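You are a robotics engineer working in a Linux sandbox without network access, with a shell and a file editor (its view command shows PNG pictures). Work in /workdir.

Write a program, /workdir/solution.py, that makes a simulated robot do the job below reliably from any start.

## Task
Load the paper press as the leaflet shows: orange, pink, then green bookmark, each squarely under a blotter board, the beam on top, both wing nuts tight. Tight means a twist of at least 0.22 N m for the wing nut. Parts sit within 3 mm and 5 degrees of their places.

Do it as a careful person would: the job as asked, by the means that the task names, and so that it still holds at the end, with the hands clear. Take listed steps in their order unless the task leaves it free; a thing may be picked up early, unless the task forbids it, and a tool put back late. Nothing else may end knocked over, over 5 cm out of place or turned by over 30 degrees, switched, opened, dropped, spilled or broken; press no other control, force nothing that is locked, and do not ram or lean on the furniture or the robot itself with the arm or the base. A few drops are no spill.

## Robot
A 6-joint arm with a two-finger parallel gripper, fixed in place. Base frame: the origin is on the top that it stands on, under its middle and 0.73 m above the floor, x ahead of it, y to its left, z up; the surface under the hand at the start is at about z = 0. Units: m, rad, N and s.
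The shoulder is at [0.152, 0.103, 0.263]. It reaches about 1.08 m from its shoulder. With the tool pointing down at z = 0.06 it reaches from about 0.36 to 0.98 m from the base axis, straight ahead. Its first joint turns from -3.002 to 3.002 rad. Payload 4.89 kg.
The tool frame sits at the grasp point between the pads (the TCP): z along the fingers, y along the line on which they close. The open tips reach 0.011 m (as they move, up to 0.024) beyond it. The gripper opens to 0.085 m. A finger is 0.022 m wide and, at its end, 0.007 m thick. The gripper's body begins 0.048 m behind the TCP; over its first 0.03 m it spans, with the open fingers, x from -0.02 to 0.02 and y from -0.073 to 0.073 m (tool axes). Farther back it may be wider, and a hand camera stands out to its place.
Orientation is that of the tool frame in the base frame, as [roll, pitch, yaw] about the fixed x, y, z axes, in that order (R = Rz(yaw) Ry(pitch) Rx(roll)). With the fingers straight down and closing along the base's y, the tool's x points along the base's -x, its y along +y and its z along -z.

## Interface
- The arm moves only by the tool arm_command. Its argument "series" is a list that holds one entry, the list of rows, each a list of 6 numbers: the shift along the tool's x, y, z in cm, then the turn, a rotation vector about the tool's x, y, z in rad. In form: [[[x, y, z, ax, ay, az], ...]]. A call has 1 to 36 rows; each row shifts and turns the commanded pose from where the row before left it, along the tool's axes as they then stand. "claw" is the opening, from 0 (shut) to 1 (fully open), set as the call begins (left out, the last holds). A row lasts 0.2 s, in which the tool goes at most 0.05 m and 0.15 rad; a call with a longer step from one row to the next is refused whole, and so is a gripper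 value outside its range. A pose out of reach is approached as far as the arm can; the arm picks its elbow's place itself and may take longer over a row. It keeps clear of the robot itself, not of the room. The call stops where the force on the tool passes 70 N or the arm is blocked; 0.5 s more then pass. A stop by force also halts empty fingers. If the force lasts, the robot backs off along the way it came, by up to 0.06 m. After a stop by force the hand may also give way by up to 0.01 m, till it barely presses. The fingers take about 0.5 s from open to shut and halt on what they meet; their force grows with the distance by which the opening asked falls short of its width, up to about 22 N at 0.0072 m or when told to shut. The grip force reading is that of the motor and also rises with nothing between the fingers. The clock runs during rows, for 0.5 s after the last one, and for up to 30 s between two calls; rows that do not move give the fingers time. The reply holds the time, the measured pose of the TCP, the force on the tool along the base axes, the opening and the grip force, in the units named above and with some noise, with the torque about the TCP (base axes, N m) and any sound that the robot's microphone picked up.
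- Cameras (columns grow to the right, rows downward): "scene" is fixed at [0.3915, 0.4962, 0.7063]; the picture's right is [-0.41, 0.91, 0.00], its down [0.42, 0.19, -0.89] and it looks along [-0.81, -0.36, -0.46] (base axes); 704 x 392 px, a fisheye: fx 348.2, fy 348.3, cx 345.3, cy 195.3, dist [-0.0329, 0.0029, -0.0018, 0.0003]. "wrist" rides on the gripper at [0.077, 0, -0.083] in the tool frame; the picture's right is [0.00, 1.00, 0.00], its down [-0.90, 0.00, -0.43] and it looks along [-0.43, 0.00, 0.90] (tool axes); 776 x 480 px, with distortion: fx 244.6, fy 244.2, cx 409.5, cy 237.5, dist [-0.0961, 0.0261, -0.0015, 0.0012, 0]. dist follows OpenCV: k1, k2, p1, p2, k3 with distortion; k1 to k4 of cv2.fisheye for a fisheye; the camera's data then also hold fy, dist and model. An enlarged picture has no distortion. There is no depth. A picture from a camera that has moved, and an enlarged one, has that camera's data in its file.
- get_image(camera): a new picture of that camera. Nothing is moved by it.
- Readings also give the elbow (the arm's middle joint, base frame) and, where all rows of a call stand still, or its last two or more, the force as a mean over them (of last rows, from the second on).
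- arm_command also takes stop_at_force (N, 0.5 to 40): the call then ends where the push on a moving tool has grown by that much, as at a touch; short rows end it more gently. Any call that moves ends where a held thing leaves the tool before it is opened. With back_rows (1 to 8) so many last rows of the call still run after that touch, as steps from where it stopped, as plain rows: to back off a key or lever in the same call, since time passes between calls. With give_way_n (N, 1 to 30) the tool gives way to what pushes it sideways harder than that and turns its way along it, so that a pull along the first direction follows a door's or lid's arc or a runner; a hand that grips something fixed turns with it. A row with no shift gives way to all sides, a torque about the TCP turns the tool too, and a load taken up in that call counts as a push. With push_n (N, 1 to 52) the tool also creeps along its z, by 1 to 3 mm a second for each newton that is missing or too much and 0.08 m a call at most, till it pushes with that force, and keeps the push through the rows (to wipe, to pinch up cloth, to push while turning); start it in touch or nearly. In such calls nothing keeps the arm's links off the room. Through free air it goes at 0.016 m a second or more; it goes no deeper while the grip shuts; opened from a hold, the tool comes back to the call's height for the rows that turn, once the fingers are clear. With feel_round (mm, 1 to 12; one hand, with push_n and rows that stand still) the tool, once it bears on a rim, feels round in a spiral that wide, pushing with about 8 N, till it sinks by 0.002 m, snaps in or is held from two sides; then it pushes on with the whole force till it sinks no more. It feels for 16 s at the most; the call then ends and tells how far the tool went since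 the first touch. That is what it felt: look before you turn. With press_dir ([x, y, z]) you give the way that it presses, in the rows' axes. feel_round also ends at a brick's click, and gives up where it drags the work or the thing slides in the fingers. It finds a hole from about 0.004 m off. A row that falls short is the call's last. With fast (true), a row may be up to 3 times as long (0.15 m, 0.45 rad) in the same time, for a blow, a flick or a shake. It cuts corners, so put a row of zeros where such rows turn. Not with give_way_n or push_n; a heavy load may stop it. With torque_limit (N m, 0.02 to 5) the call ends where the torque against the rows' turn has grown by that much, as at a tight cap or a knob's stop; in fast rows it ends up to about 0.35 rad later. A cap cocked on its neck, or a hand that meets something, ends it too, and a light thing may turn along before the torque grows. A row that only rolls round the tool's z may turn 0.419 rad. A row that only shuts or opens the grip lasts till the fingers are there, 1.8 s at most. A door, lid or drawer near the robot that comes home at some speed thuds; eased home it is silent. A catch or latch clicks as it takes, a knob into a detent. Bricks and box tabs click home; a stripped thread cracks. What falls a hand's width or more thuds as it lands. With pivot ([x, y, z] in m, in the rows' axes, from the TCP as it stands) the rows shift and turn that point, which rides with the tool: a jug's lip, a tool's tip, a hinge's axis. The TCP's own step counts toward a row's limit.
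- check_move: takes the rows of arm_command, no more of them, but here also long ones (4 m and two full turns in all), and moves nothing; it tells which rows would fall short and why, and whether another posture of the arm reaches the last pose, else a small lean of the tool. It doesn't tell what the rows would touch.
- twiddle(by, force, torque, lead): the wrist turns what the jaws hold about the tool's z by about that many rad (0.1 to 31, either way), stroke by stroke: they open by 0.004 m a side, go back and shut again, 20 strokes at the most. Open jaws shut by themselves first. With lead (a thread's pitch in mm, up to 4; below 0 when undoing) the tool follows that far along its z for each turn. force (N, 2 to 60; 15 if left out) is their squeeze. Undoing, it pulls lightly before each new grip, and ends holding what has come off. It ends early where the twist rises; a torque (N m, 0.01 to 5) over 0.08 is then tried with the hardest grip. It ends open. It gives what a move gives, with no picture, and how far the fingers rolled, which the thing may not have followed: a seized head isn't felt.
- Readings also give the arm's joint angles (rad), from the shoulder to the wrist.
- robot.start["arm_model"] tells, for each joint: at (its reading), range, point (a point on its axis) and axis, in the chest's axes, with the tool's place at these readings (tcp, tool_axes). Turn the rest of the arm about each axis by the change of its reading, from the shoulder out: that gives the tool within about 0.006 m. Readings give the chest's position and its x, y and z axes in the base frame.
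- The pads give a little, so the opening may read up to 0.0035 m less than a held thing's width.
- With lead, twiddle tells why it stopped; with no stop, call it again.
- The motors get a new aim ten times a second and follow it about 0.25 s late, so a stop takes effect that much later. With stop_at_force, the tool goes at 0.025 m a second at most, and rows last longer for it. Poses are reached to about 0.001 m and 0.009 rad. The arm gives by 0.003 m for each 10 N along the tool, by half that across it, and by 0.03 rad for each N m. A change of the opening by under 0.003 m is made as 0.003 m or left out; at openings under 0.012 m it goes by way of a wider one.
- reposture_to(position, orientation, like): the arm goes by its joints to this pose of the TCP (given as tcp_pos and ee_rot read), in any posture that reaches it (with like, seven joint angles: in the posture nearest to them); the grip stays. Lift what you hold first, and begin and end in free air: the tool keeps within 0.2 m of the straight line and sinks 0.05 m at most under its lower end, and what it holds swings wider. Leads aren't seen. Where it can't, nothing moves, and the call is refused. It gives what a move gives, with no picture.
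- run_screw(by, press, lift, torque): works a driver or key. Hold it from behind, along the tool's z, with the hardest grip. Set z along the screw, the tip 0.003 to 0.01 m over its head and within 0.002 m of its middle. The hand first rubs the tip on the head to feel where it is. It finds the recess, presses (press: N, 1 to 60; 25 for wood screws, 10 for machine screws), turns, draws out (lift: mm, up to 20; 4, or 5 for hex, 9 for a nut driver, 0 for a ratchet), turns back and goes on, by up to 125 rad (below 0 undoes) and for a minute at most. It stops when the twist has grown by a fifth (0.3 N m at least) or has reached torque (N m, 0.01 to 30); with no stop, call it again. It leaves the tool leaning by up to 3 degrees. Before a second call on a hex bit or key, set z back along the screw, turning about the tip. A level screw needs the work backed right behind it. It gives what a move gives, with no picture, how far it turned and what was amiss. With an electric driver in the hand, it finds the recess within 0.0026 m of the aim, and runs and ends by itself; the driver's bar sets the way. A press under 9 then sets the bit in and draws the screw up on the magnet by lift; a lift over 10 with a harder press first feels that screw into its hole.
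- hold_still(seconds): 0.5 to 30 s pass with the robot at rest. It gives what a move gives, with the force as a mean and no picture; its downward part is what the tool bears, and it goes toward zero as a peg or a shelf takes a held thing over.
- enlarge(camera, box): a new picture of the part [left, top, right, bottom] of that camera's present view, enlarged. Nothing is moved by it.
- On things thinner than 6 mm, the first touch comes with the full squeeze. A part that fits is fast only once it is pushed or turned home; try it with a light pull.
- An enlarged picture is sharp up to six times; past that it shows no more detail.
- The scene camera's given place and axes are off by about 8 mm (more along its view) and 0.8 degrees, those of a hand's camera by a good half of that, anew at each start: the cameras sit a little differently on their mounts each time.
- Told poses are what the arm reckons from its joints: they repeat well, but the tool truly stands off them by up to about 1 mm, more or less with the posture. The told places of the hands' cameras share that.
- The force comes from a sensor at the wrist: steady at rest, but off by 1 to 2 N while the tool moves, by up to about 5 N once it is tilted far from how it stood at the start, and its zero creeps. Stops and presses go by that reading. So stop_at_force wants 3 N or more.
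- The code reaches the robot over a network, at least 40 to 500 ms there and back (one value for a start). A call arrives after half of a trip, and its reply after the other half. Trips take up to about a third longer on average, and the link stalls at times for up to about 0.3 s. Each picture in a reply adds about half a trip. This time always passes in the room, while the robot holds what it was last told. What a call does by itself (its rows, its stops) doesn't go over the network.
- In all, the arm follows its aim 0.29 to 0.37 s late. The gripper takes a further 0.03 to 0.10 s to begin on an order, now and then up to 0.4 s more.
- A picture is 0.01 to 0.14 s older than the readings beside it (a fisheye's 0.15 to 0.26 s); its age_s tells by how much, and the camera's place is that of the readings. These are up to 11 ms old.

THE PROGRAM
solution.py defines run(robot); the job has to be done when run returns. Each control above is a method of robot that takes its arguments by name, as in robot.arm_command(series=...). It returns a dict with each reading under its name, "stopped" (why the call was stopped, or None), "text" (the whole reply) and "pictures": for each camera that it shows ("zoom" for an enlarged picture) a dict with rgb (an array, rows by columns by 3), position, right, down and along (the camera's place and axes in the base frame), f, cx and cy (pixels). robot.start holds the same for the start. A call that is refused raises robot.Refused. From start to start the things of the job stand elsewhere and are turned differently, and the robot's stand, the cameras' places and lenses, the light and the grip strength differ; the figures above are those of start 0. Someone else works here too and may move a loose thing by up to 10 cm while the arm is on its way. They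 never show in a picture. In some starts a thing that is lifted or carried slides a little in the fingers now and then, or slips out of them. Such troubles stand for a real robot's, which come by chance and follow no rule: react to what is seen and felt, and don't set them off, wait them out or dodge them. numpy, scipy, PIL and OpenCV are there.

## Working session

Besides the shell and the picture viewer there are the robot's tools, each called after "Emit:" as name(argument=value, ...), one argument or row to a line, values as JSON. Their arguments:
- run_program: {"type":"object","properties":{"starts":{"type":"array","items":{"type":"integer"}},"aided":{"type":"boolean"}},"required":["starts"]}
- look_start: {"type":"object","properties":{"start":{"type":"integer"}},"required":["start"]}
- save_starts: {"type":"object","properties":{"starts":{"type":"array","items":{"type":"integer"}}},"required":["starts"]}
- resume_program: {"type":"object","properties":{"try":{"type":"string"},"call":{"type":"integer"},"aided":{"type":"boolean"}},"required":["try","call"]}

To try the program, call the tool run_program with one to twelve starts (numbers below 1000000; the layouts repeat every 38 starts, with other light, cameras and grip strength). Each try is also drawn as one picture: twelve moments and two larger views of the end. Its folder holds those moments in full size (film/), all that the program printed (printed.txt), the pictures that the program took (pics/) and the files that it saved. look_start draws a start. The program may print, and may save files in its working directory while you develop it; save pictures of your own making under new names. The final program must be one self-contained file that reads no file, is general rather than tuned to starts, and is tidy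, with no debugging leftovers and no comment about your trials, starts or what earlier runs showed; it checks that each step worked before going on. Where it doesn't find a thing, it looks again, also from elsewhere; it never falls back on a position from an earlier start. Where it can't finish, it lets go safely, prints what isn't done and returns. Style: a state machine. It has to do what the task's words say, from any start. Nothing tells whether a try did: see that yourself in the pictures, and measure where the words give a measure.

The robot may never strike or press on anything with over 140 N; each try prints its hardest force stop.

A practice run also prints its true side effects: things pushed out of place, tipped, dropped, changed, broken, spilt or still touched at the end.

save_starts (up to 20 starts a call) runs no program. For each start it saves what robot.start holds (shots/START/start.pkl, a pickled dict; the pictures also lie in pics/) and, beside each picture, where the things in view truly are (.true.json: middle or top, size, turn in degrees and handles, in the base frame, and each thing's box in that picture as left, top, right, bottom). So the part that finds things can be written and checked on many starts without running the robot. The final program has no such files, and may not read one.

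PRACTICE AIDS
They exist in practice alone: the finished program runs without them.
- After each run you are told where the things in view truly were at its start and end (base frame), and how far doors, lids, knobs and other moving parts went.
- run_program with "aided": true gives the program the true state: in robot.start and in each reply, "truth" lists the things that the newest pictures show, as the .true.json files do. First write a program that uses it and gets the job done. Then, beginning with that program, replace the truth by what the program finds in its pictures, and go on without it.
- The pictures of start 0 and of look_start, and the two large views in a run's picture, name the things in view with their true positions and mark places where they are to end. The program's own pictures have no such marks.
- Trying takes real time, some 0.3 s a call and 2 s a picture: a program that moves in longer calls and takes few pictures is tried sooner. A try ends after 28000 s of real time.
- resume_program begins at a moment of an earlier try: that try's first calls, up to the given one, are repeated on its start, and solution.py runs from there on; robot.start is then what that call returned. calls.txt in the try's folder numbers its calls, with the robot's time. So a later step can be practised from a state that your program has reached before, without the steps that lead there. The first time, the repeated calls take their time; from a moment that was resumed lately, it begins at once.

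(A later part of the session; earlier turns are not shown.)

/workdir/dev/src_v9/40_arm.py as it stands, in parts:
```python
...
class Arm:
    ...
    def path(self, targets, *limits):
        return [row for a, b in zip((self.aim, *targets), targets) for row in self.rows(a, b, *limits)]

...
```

View /workdir/runs/082_start435/film.png

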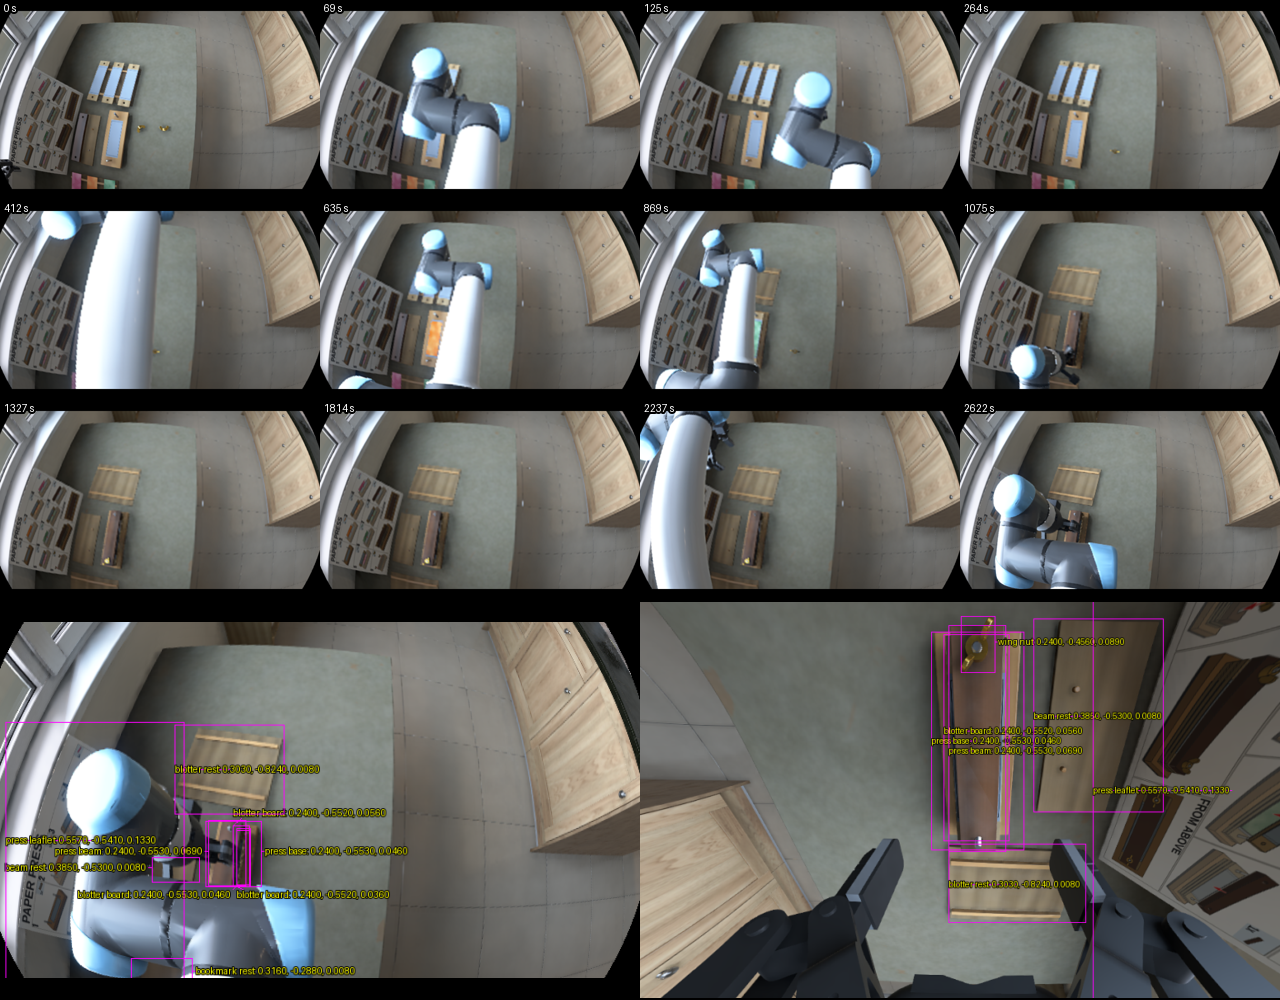

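View /workdir/runs/082_start501/film.png

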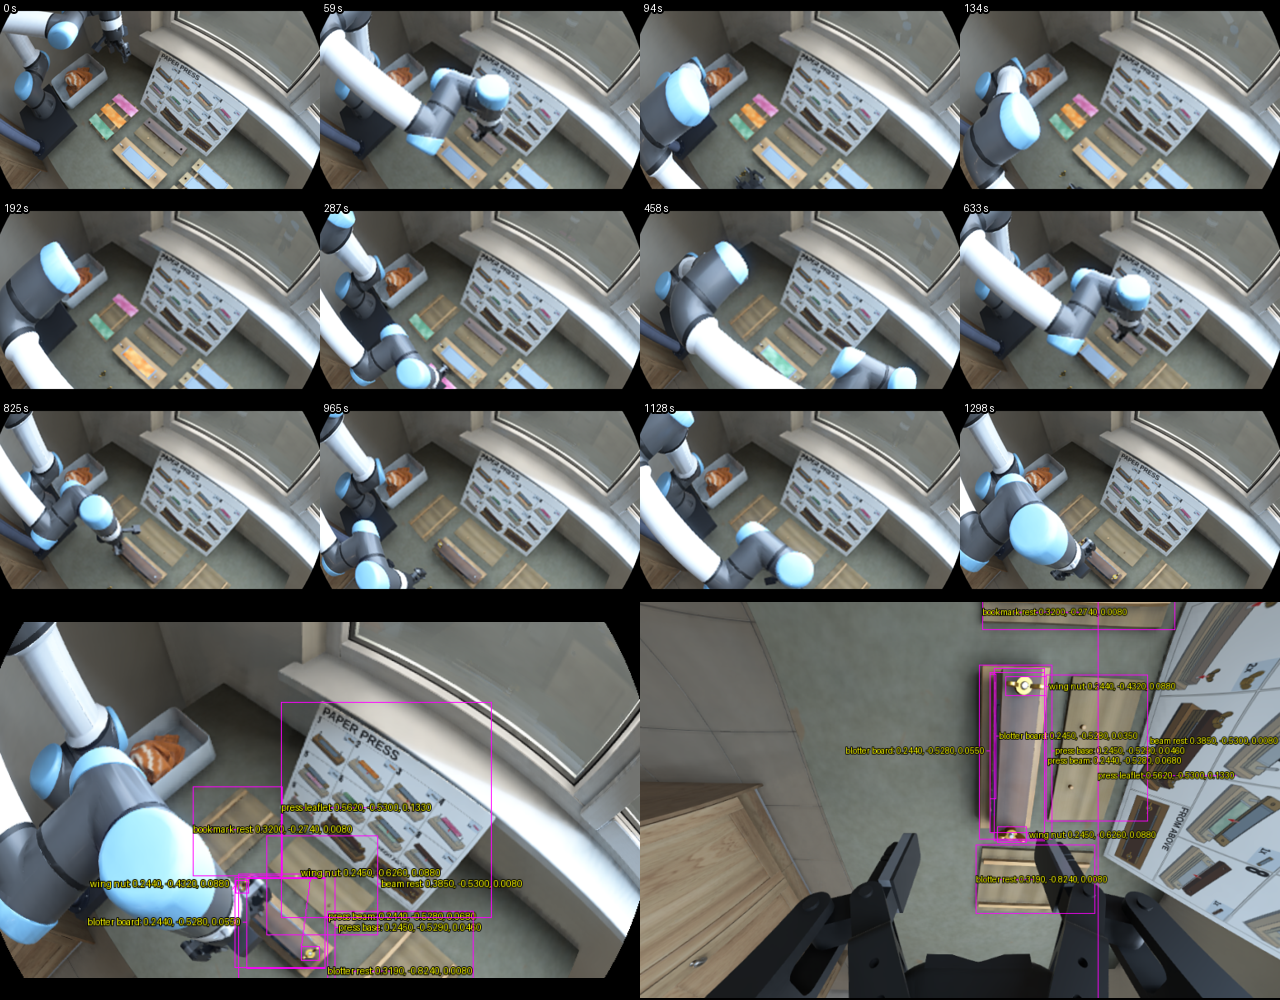

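```bash
cd /workdir && timeout 240 python dev/t_marks.py 082 2>&1 | tail -50
```

```text
432 orange -0.2 -0.5 mm  0.2 deg s0.98 | pink -0.2  0.3 mm -0.2 deg s1.00 | green  0.3  0.2 mm -0.4 deg s0.98
433 orange -0.1 -0.1 mm -0.0 deg s1.00 | pink  0.3  0.2 mm  0.0 deg s1.00 | green  0.1 -0.0 mm -0.4 deg s0.91
434 orange  0.3  0.4 mm  0.2 deg s1.00 | pink  0.3 -0.6 mm  0.3 deg s0.94 | green -0.1  0.3 mm -0.2 deg s0.98
435 orange -0.2 -0.2 mm -0.2 deg s1.00 | pink  0.4  0.6 mm -0.2 deg s1.00 | green -0.0 -0.1 mm  0.2 deg s0.95
436 orange  0.2  0.7 mm -0.3 deg s1.00 | pink  0.2 -0.5 mm  0.2 deg s0.66 | green  0.7 -0.4 mm  0.2 deg s0.69
437 orange  0.6 -0.1 mm  0.0 deg s1.00 | pink  0.2 -0.0 mm -0.1 deg s1.00 | green  0.3 -0.6 mm -0.3 deg s0.84
500 orange -0.2 -0.2 mm  0.1 deg s1.00 | pink -0.0 -0.1 mm  0.1 deg s1.00 | green -0.1 -0.1 mm  0.4 deg s0.84
501 orange  0.3 -0.5 mm -0.2 deg s1.00 | pink  0.1  0.4 mm  0.1 deg s0.88 | green  0.2  0.2 mm  0.1 deg s0.98
503 orange  0.2 -0.2 mm  0.0 deg s1.00 | pink -0.4  0.6 mm  0.0 deg s0.97 | green  0.0 -0.0 mm  0.2 deg s0.83
504 orange -0.0  0.5 mm  0.4 deg s1.00 | pink -0.3  0.3 mm  0.1 deg s1.00 | green -0.1  0.4 mm -0.1 deg s0.92
506 orange  0.2 -0.3 mm  0.2 deg s0.98 | pink -0.0 -0.3 mm  0.0 deg s0.95 | green -0.3 -0.0 mm  0.1 deg s0.70
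507 orange -0.0  0.2 mm  0.3 deg s1.00 | pink -0.0  0.6 mm  0.0 deg s1.00 | green  0.2 -0.3 mm  0.6 deg s0.92
```

```bash
cd /workdir && sed -n 40,130p runs/082_start435/calls.txt | cut -c1-170; ls runs/082_start435/film; python - <<'E'
import glob,os,re
from PIL import Image, ImageDraw
def sheet(files,out,w=388,cols=4):
    ims=[]
    for f in files:
        im=Image.open(f).convert('RGB'); im=im.resize((w,int(w*im.height/im.width)))
        d=ImageDraw.Draw(im); d.text((3,3),os.path.basename(f),fill=(255,255,0)); ims.append(im)
    h=max(i.height for i in ims); rows=(len(ims)+cols-1)//cols
    S=Image.new('RGB',(w*cols,h*rows))
    for k,im in enumerate(ims): S.paste(im,((k%cols)*w,(k//cols)*h))
    S.save(out)
num=lambda f:int(os.path.basename(f).split('_')[0])
fs=sorted(glob.glob('runs/082_start435/pics/*.png'),key=num)
sheet([f for f in fs if 36<=num(f)<=135][:20],'/tmp/s435.png')
fs=sorted(glob.glob('runs/082_start501/pics/*.png'),key=num)
print([os.path.basename(f) for f in fs[-16:]])
sheet(fs[-12:],'/tmp/s501.png')
E
cat runs/082_start501/printed.txt
```

```text
40 92.3 s arm_command
41 92.7 s check_move
42 96.0 s arm_command
43 97.8 s arm_command
44 99.4 s arm_command
45 101.8 s arm_command
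46 102.2 s enlarge
47 104.0 s arm_command
48 104.3 s enlarge
49 106.3 s arm_command
50 106.7 s enlarge
51 107.4 s get_image
52 110.1 s arm_command
53 110.5 s enlarge
54 112.2 s arm_command
55 112.6 s enlarge
56 114.6 s arm_command
57 115.0 s enlarge
58 119.4 s check_move
59 125.2 s arm_command
60 127.2 s arm_command
61 129.6 s arm_command
62 131.4 s arm_command
63 133.6 s arm_command
64 135.0 s arm_command
65 136.8 s arm_command
66 137.2 s check_move
67 145.0 s arm_command
68 147.5 s arm_command
69 148.7 s arm_command
70 150.4 s arm_command
71 152.2 s arm_command
72 155.6 s arm_command
73 156.0 s enlarge
74 157.8 s arm_command
75 158.2 s enlarge
76 160.2 s arm_command
77 160.5 s enlarge
78 165.2 s arm_command
79 165.6 s enlarge
80 168.3 s arm_command
81 168.7 s enlarge
82 173.3 s arm_command
83 173.6 s enlarge
84 175.4 s arm_command
85 175.8 s enlarge
86 177.6 s arm_command
87 177.9 s enlarge
88 180.7 s get_image
89 182.4 s arm_command
90 182.7 s enlarge
91 184.5 s arm_command
92 184.9 s enlarge
93 186.7 s arm_command
94 187.1 s enlarge
95 189.7 s get_image
96 194.2 s arm_command
97 194.6 s enlarge
98 197.3 s arm_command
99 197.7 s enlarge
100 200.4 s arm_command
101 200.8 s enlarge
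102 202.7 s arm_command
103 204.3 s arm_command
104 207.2 s arm_command
105 207.6 s enlarge
106 210.3 s arm_command
107 210.7 s enlarge
108 215.2 s arm_command
109 215.6 s enlarge
110 217.4 s arm_command
111 217.8 s enlarge
112 219.6 s arm_command
113 219.9 s enlarge
114 222.4 s get_image
115 224.2 s arm_command
116 224.5 s enlarge
117 226.3 s arm_command
118 226.7 s enlarge
119 228.5 s arm_command
120 228.8 s enlarge
121 231.6 s get_image
122 236.1 s arm_command
123 236.4 s enlarge
124 239.2 s arm_command
125 239.5 s enlarge
126 242.3 s arm_command
127 242.6 s enlarge
128 244.6 s arm_command
129 246.2 s arm_command
130 248.9 s arm_command
00_0s.png
01_69s.png
02_125s.png
03_264s.png
04_412s.png
05_635s.png
06_869s.png
07_1075s.png
08_1327s.png
09_1814s.png
10_2237s.png
11_2622s.png
['667_zoom.png', '679_zoom.png', '746_zoom.png', '748_zoom.png', '750_zoom.png', '752_zoom.png', '754_zoom.png', '756_zoom.png', '758_zoom.png', '801_zoom.png', '803_zoom.png', '805_zoom.png', '807_zoom.png', '809_zoom.png', '811_zoom.png', '813_zoom.png']
Setback: the held part slipped out of the fingers
Setback: the held part slipped out of the fingers
Setback: the pink bookmark does not lie in its place
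Setback: the held part slipped out of the fingers
Setback: the held part slipped out of the fingers
Setback: the press is not as it was left
Setback: the held part slipped out of the fingers
Setback: the blotter board does not lie in its place
Setback: the fingers did not get a wing nut
Setback: the held part slipped out of the fingers
The press is loaded and both wing nuts are tight.
```

View /tmp/s435.png

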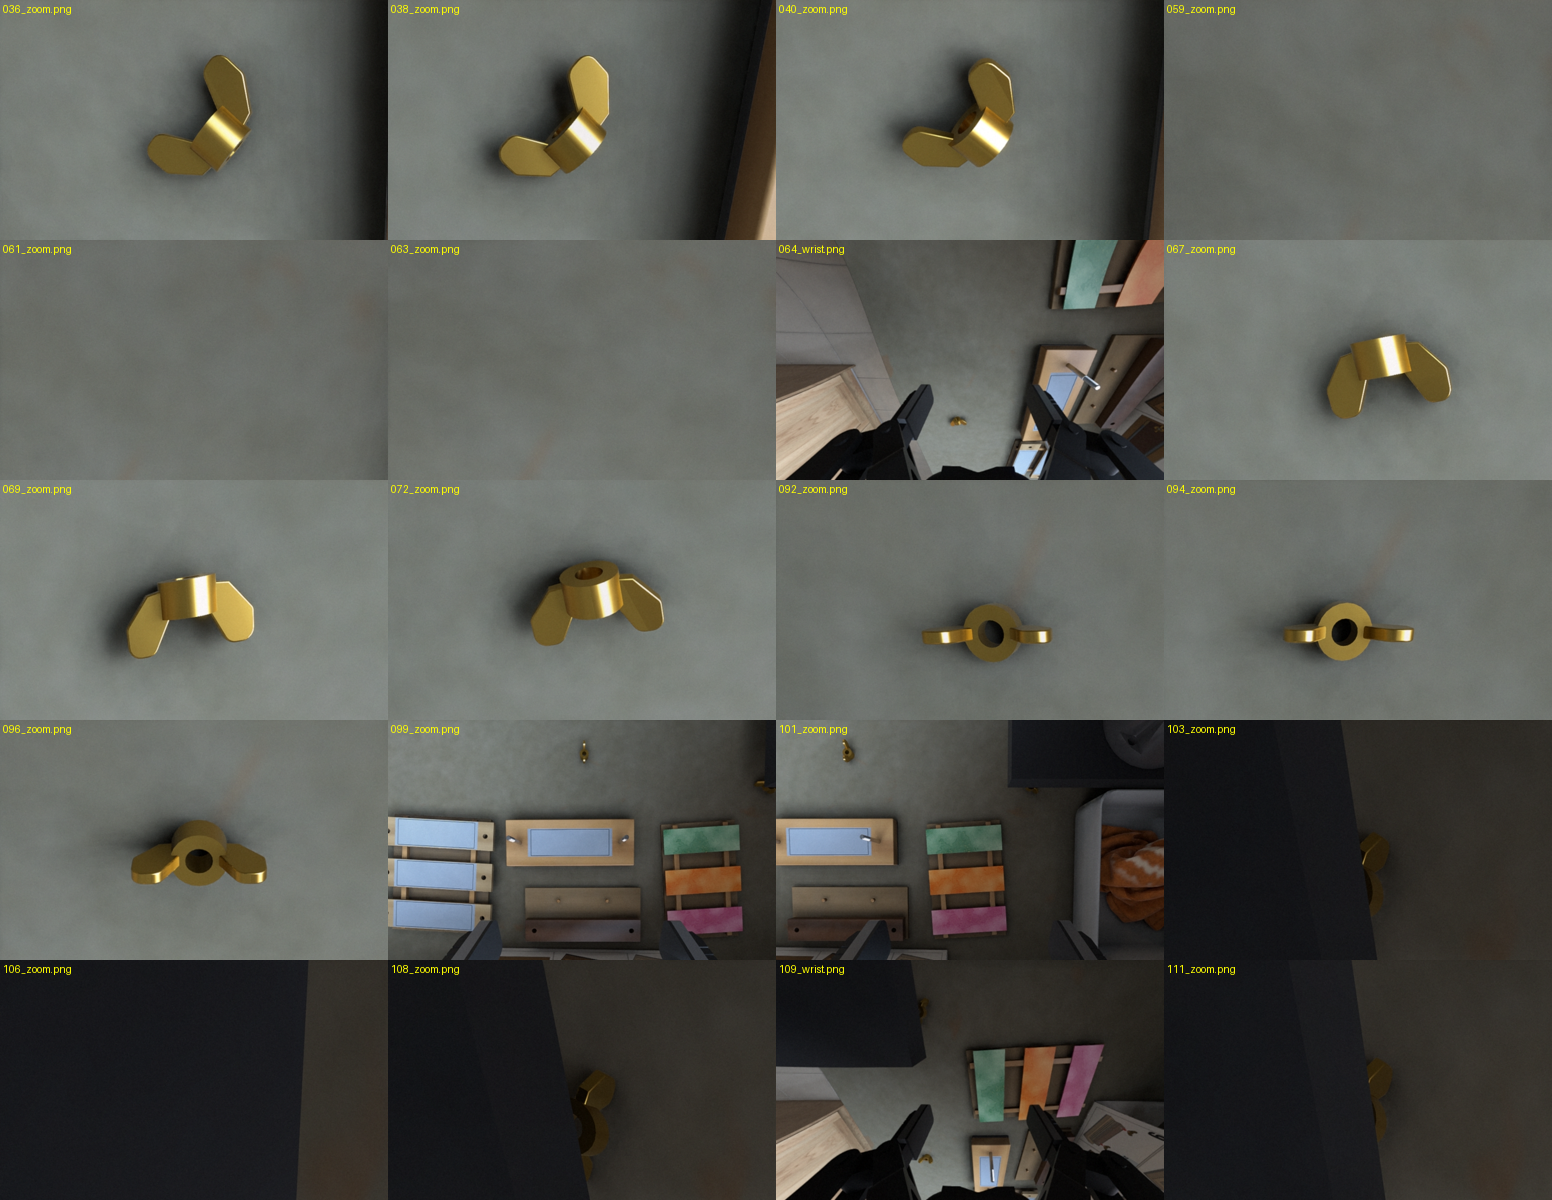

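View /tmp/s501.png

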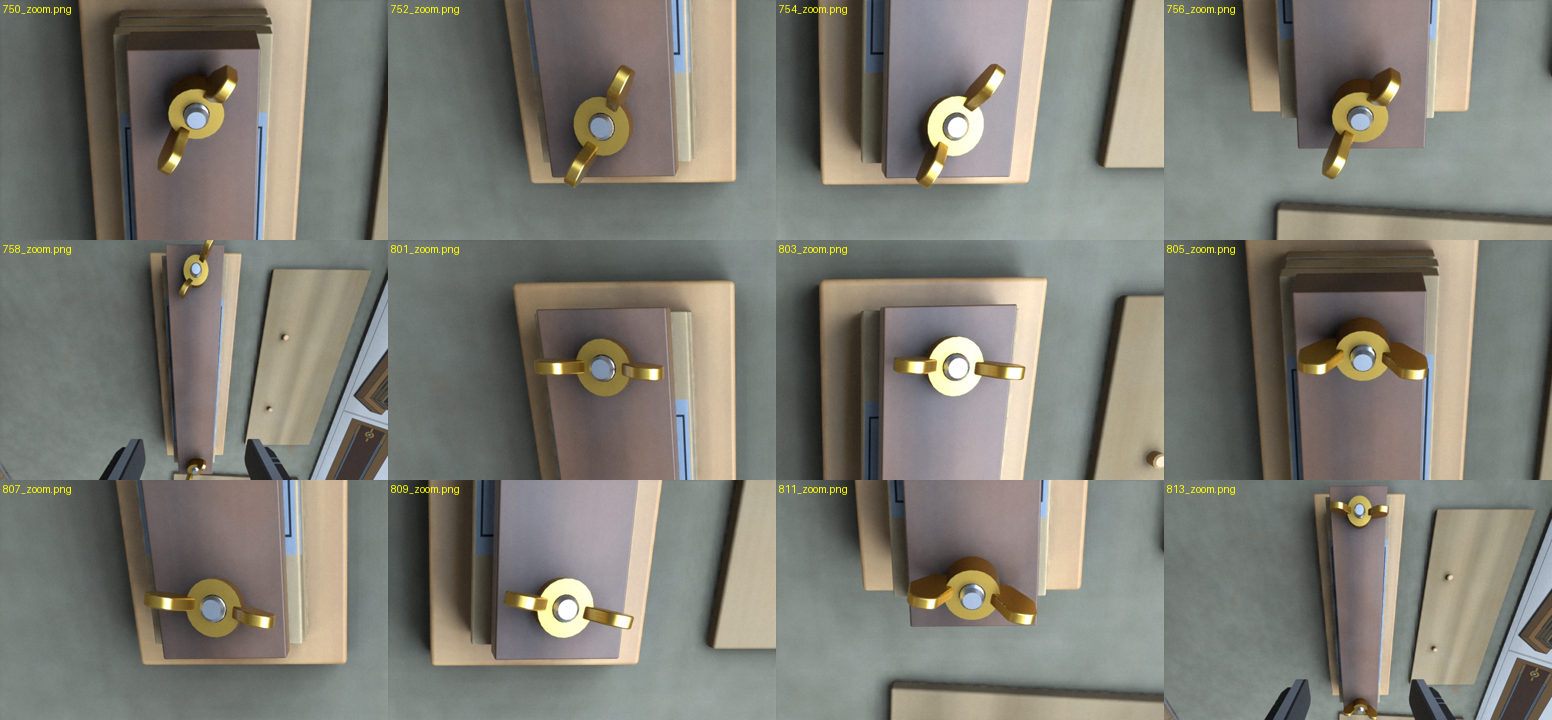

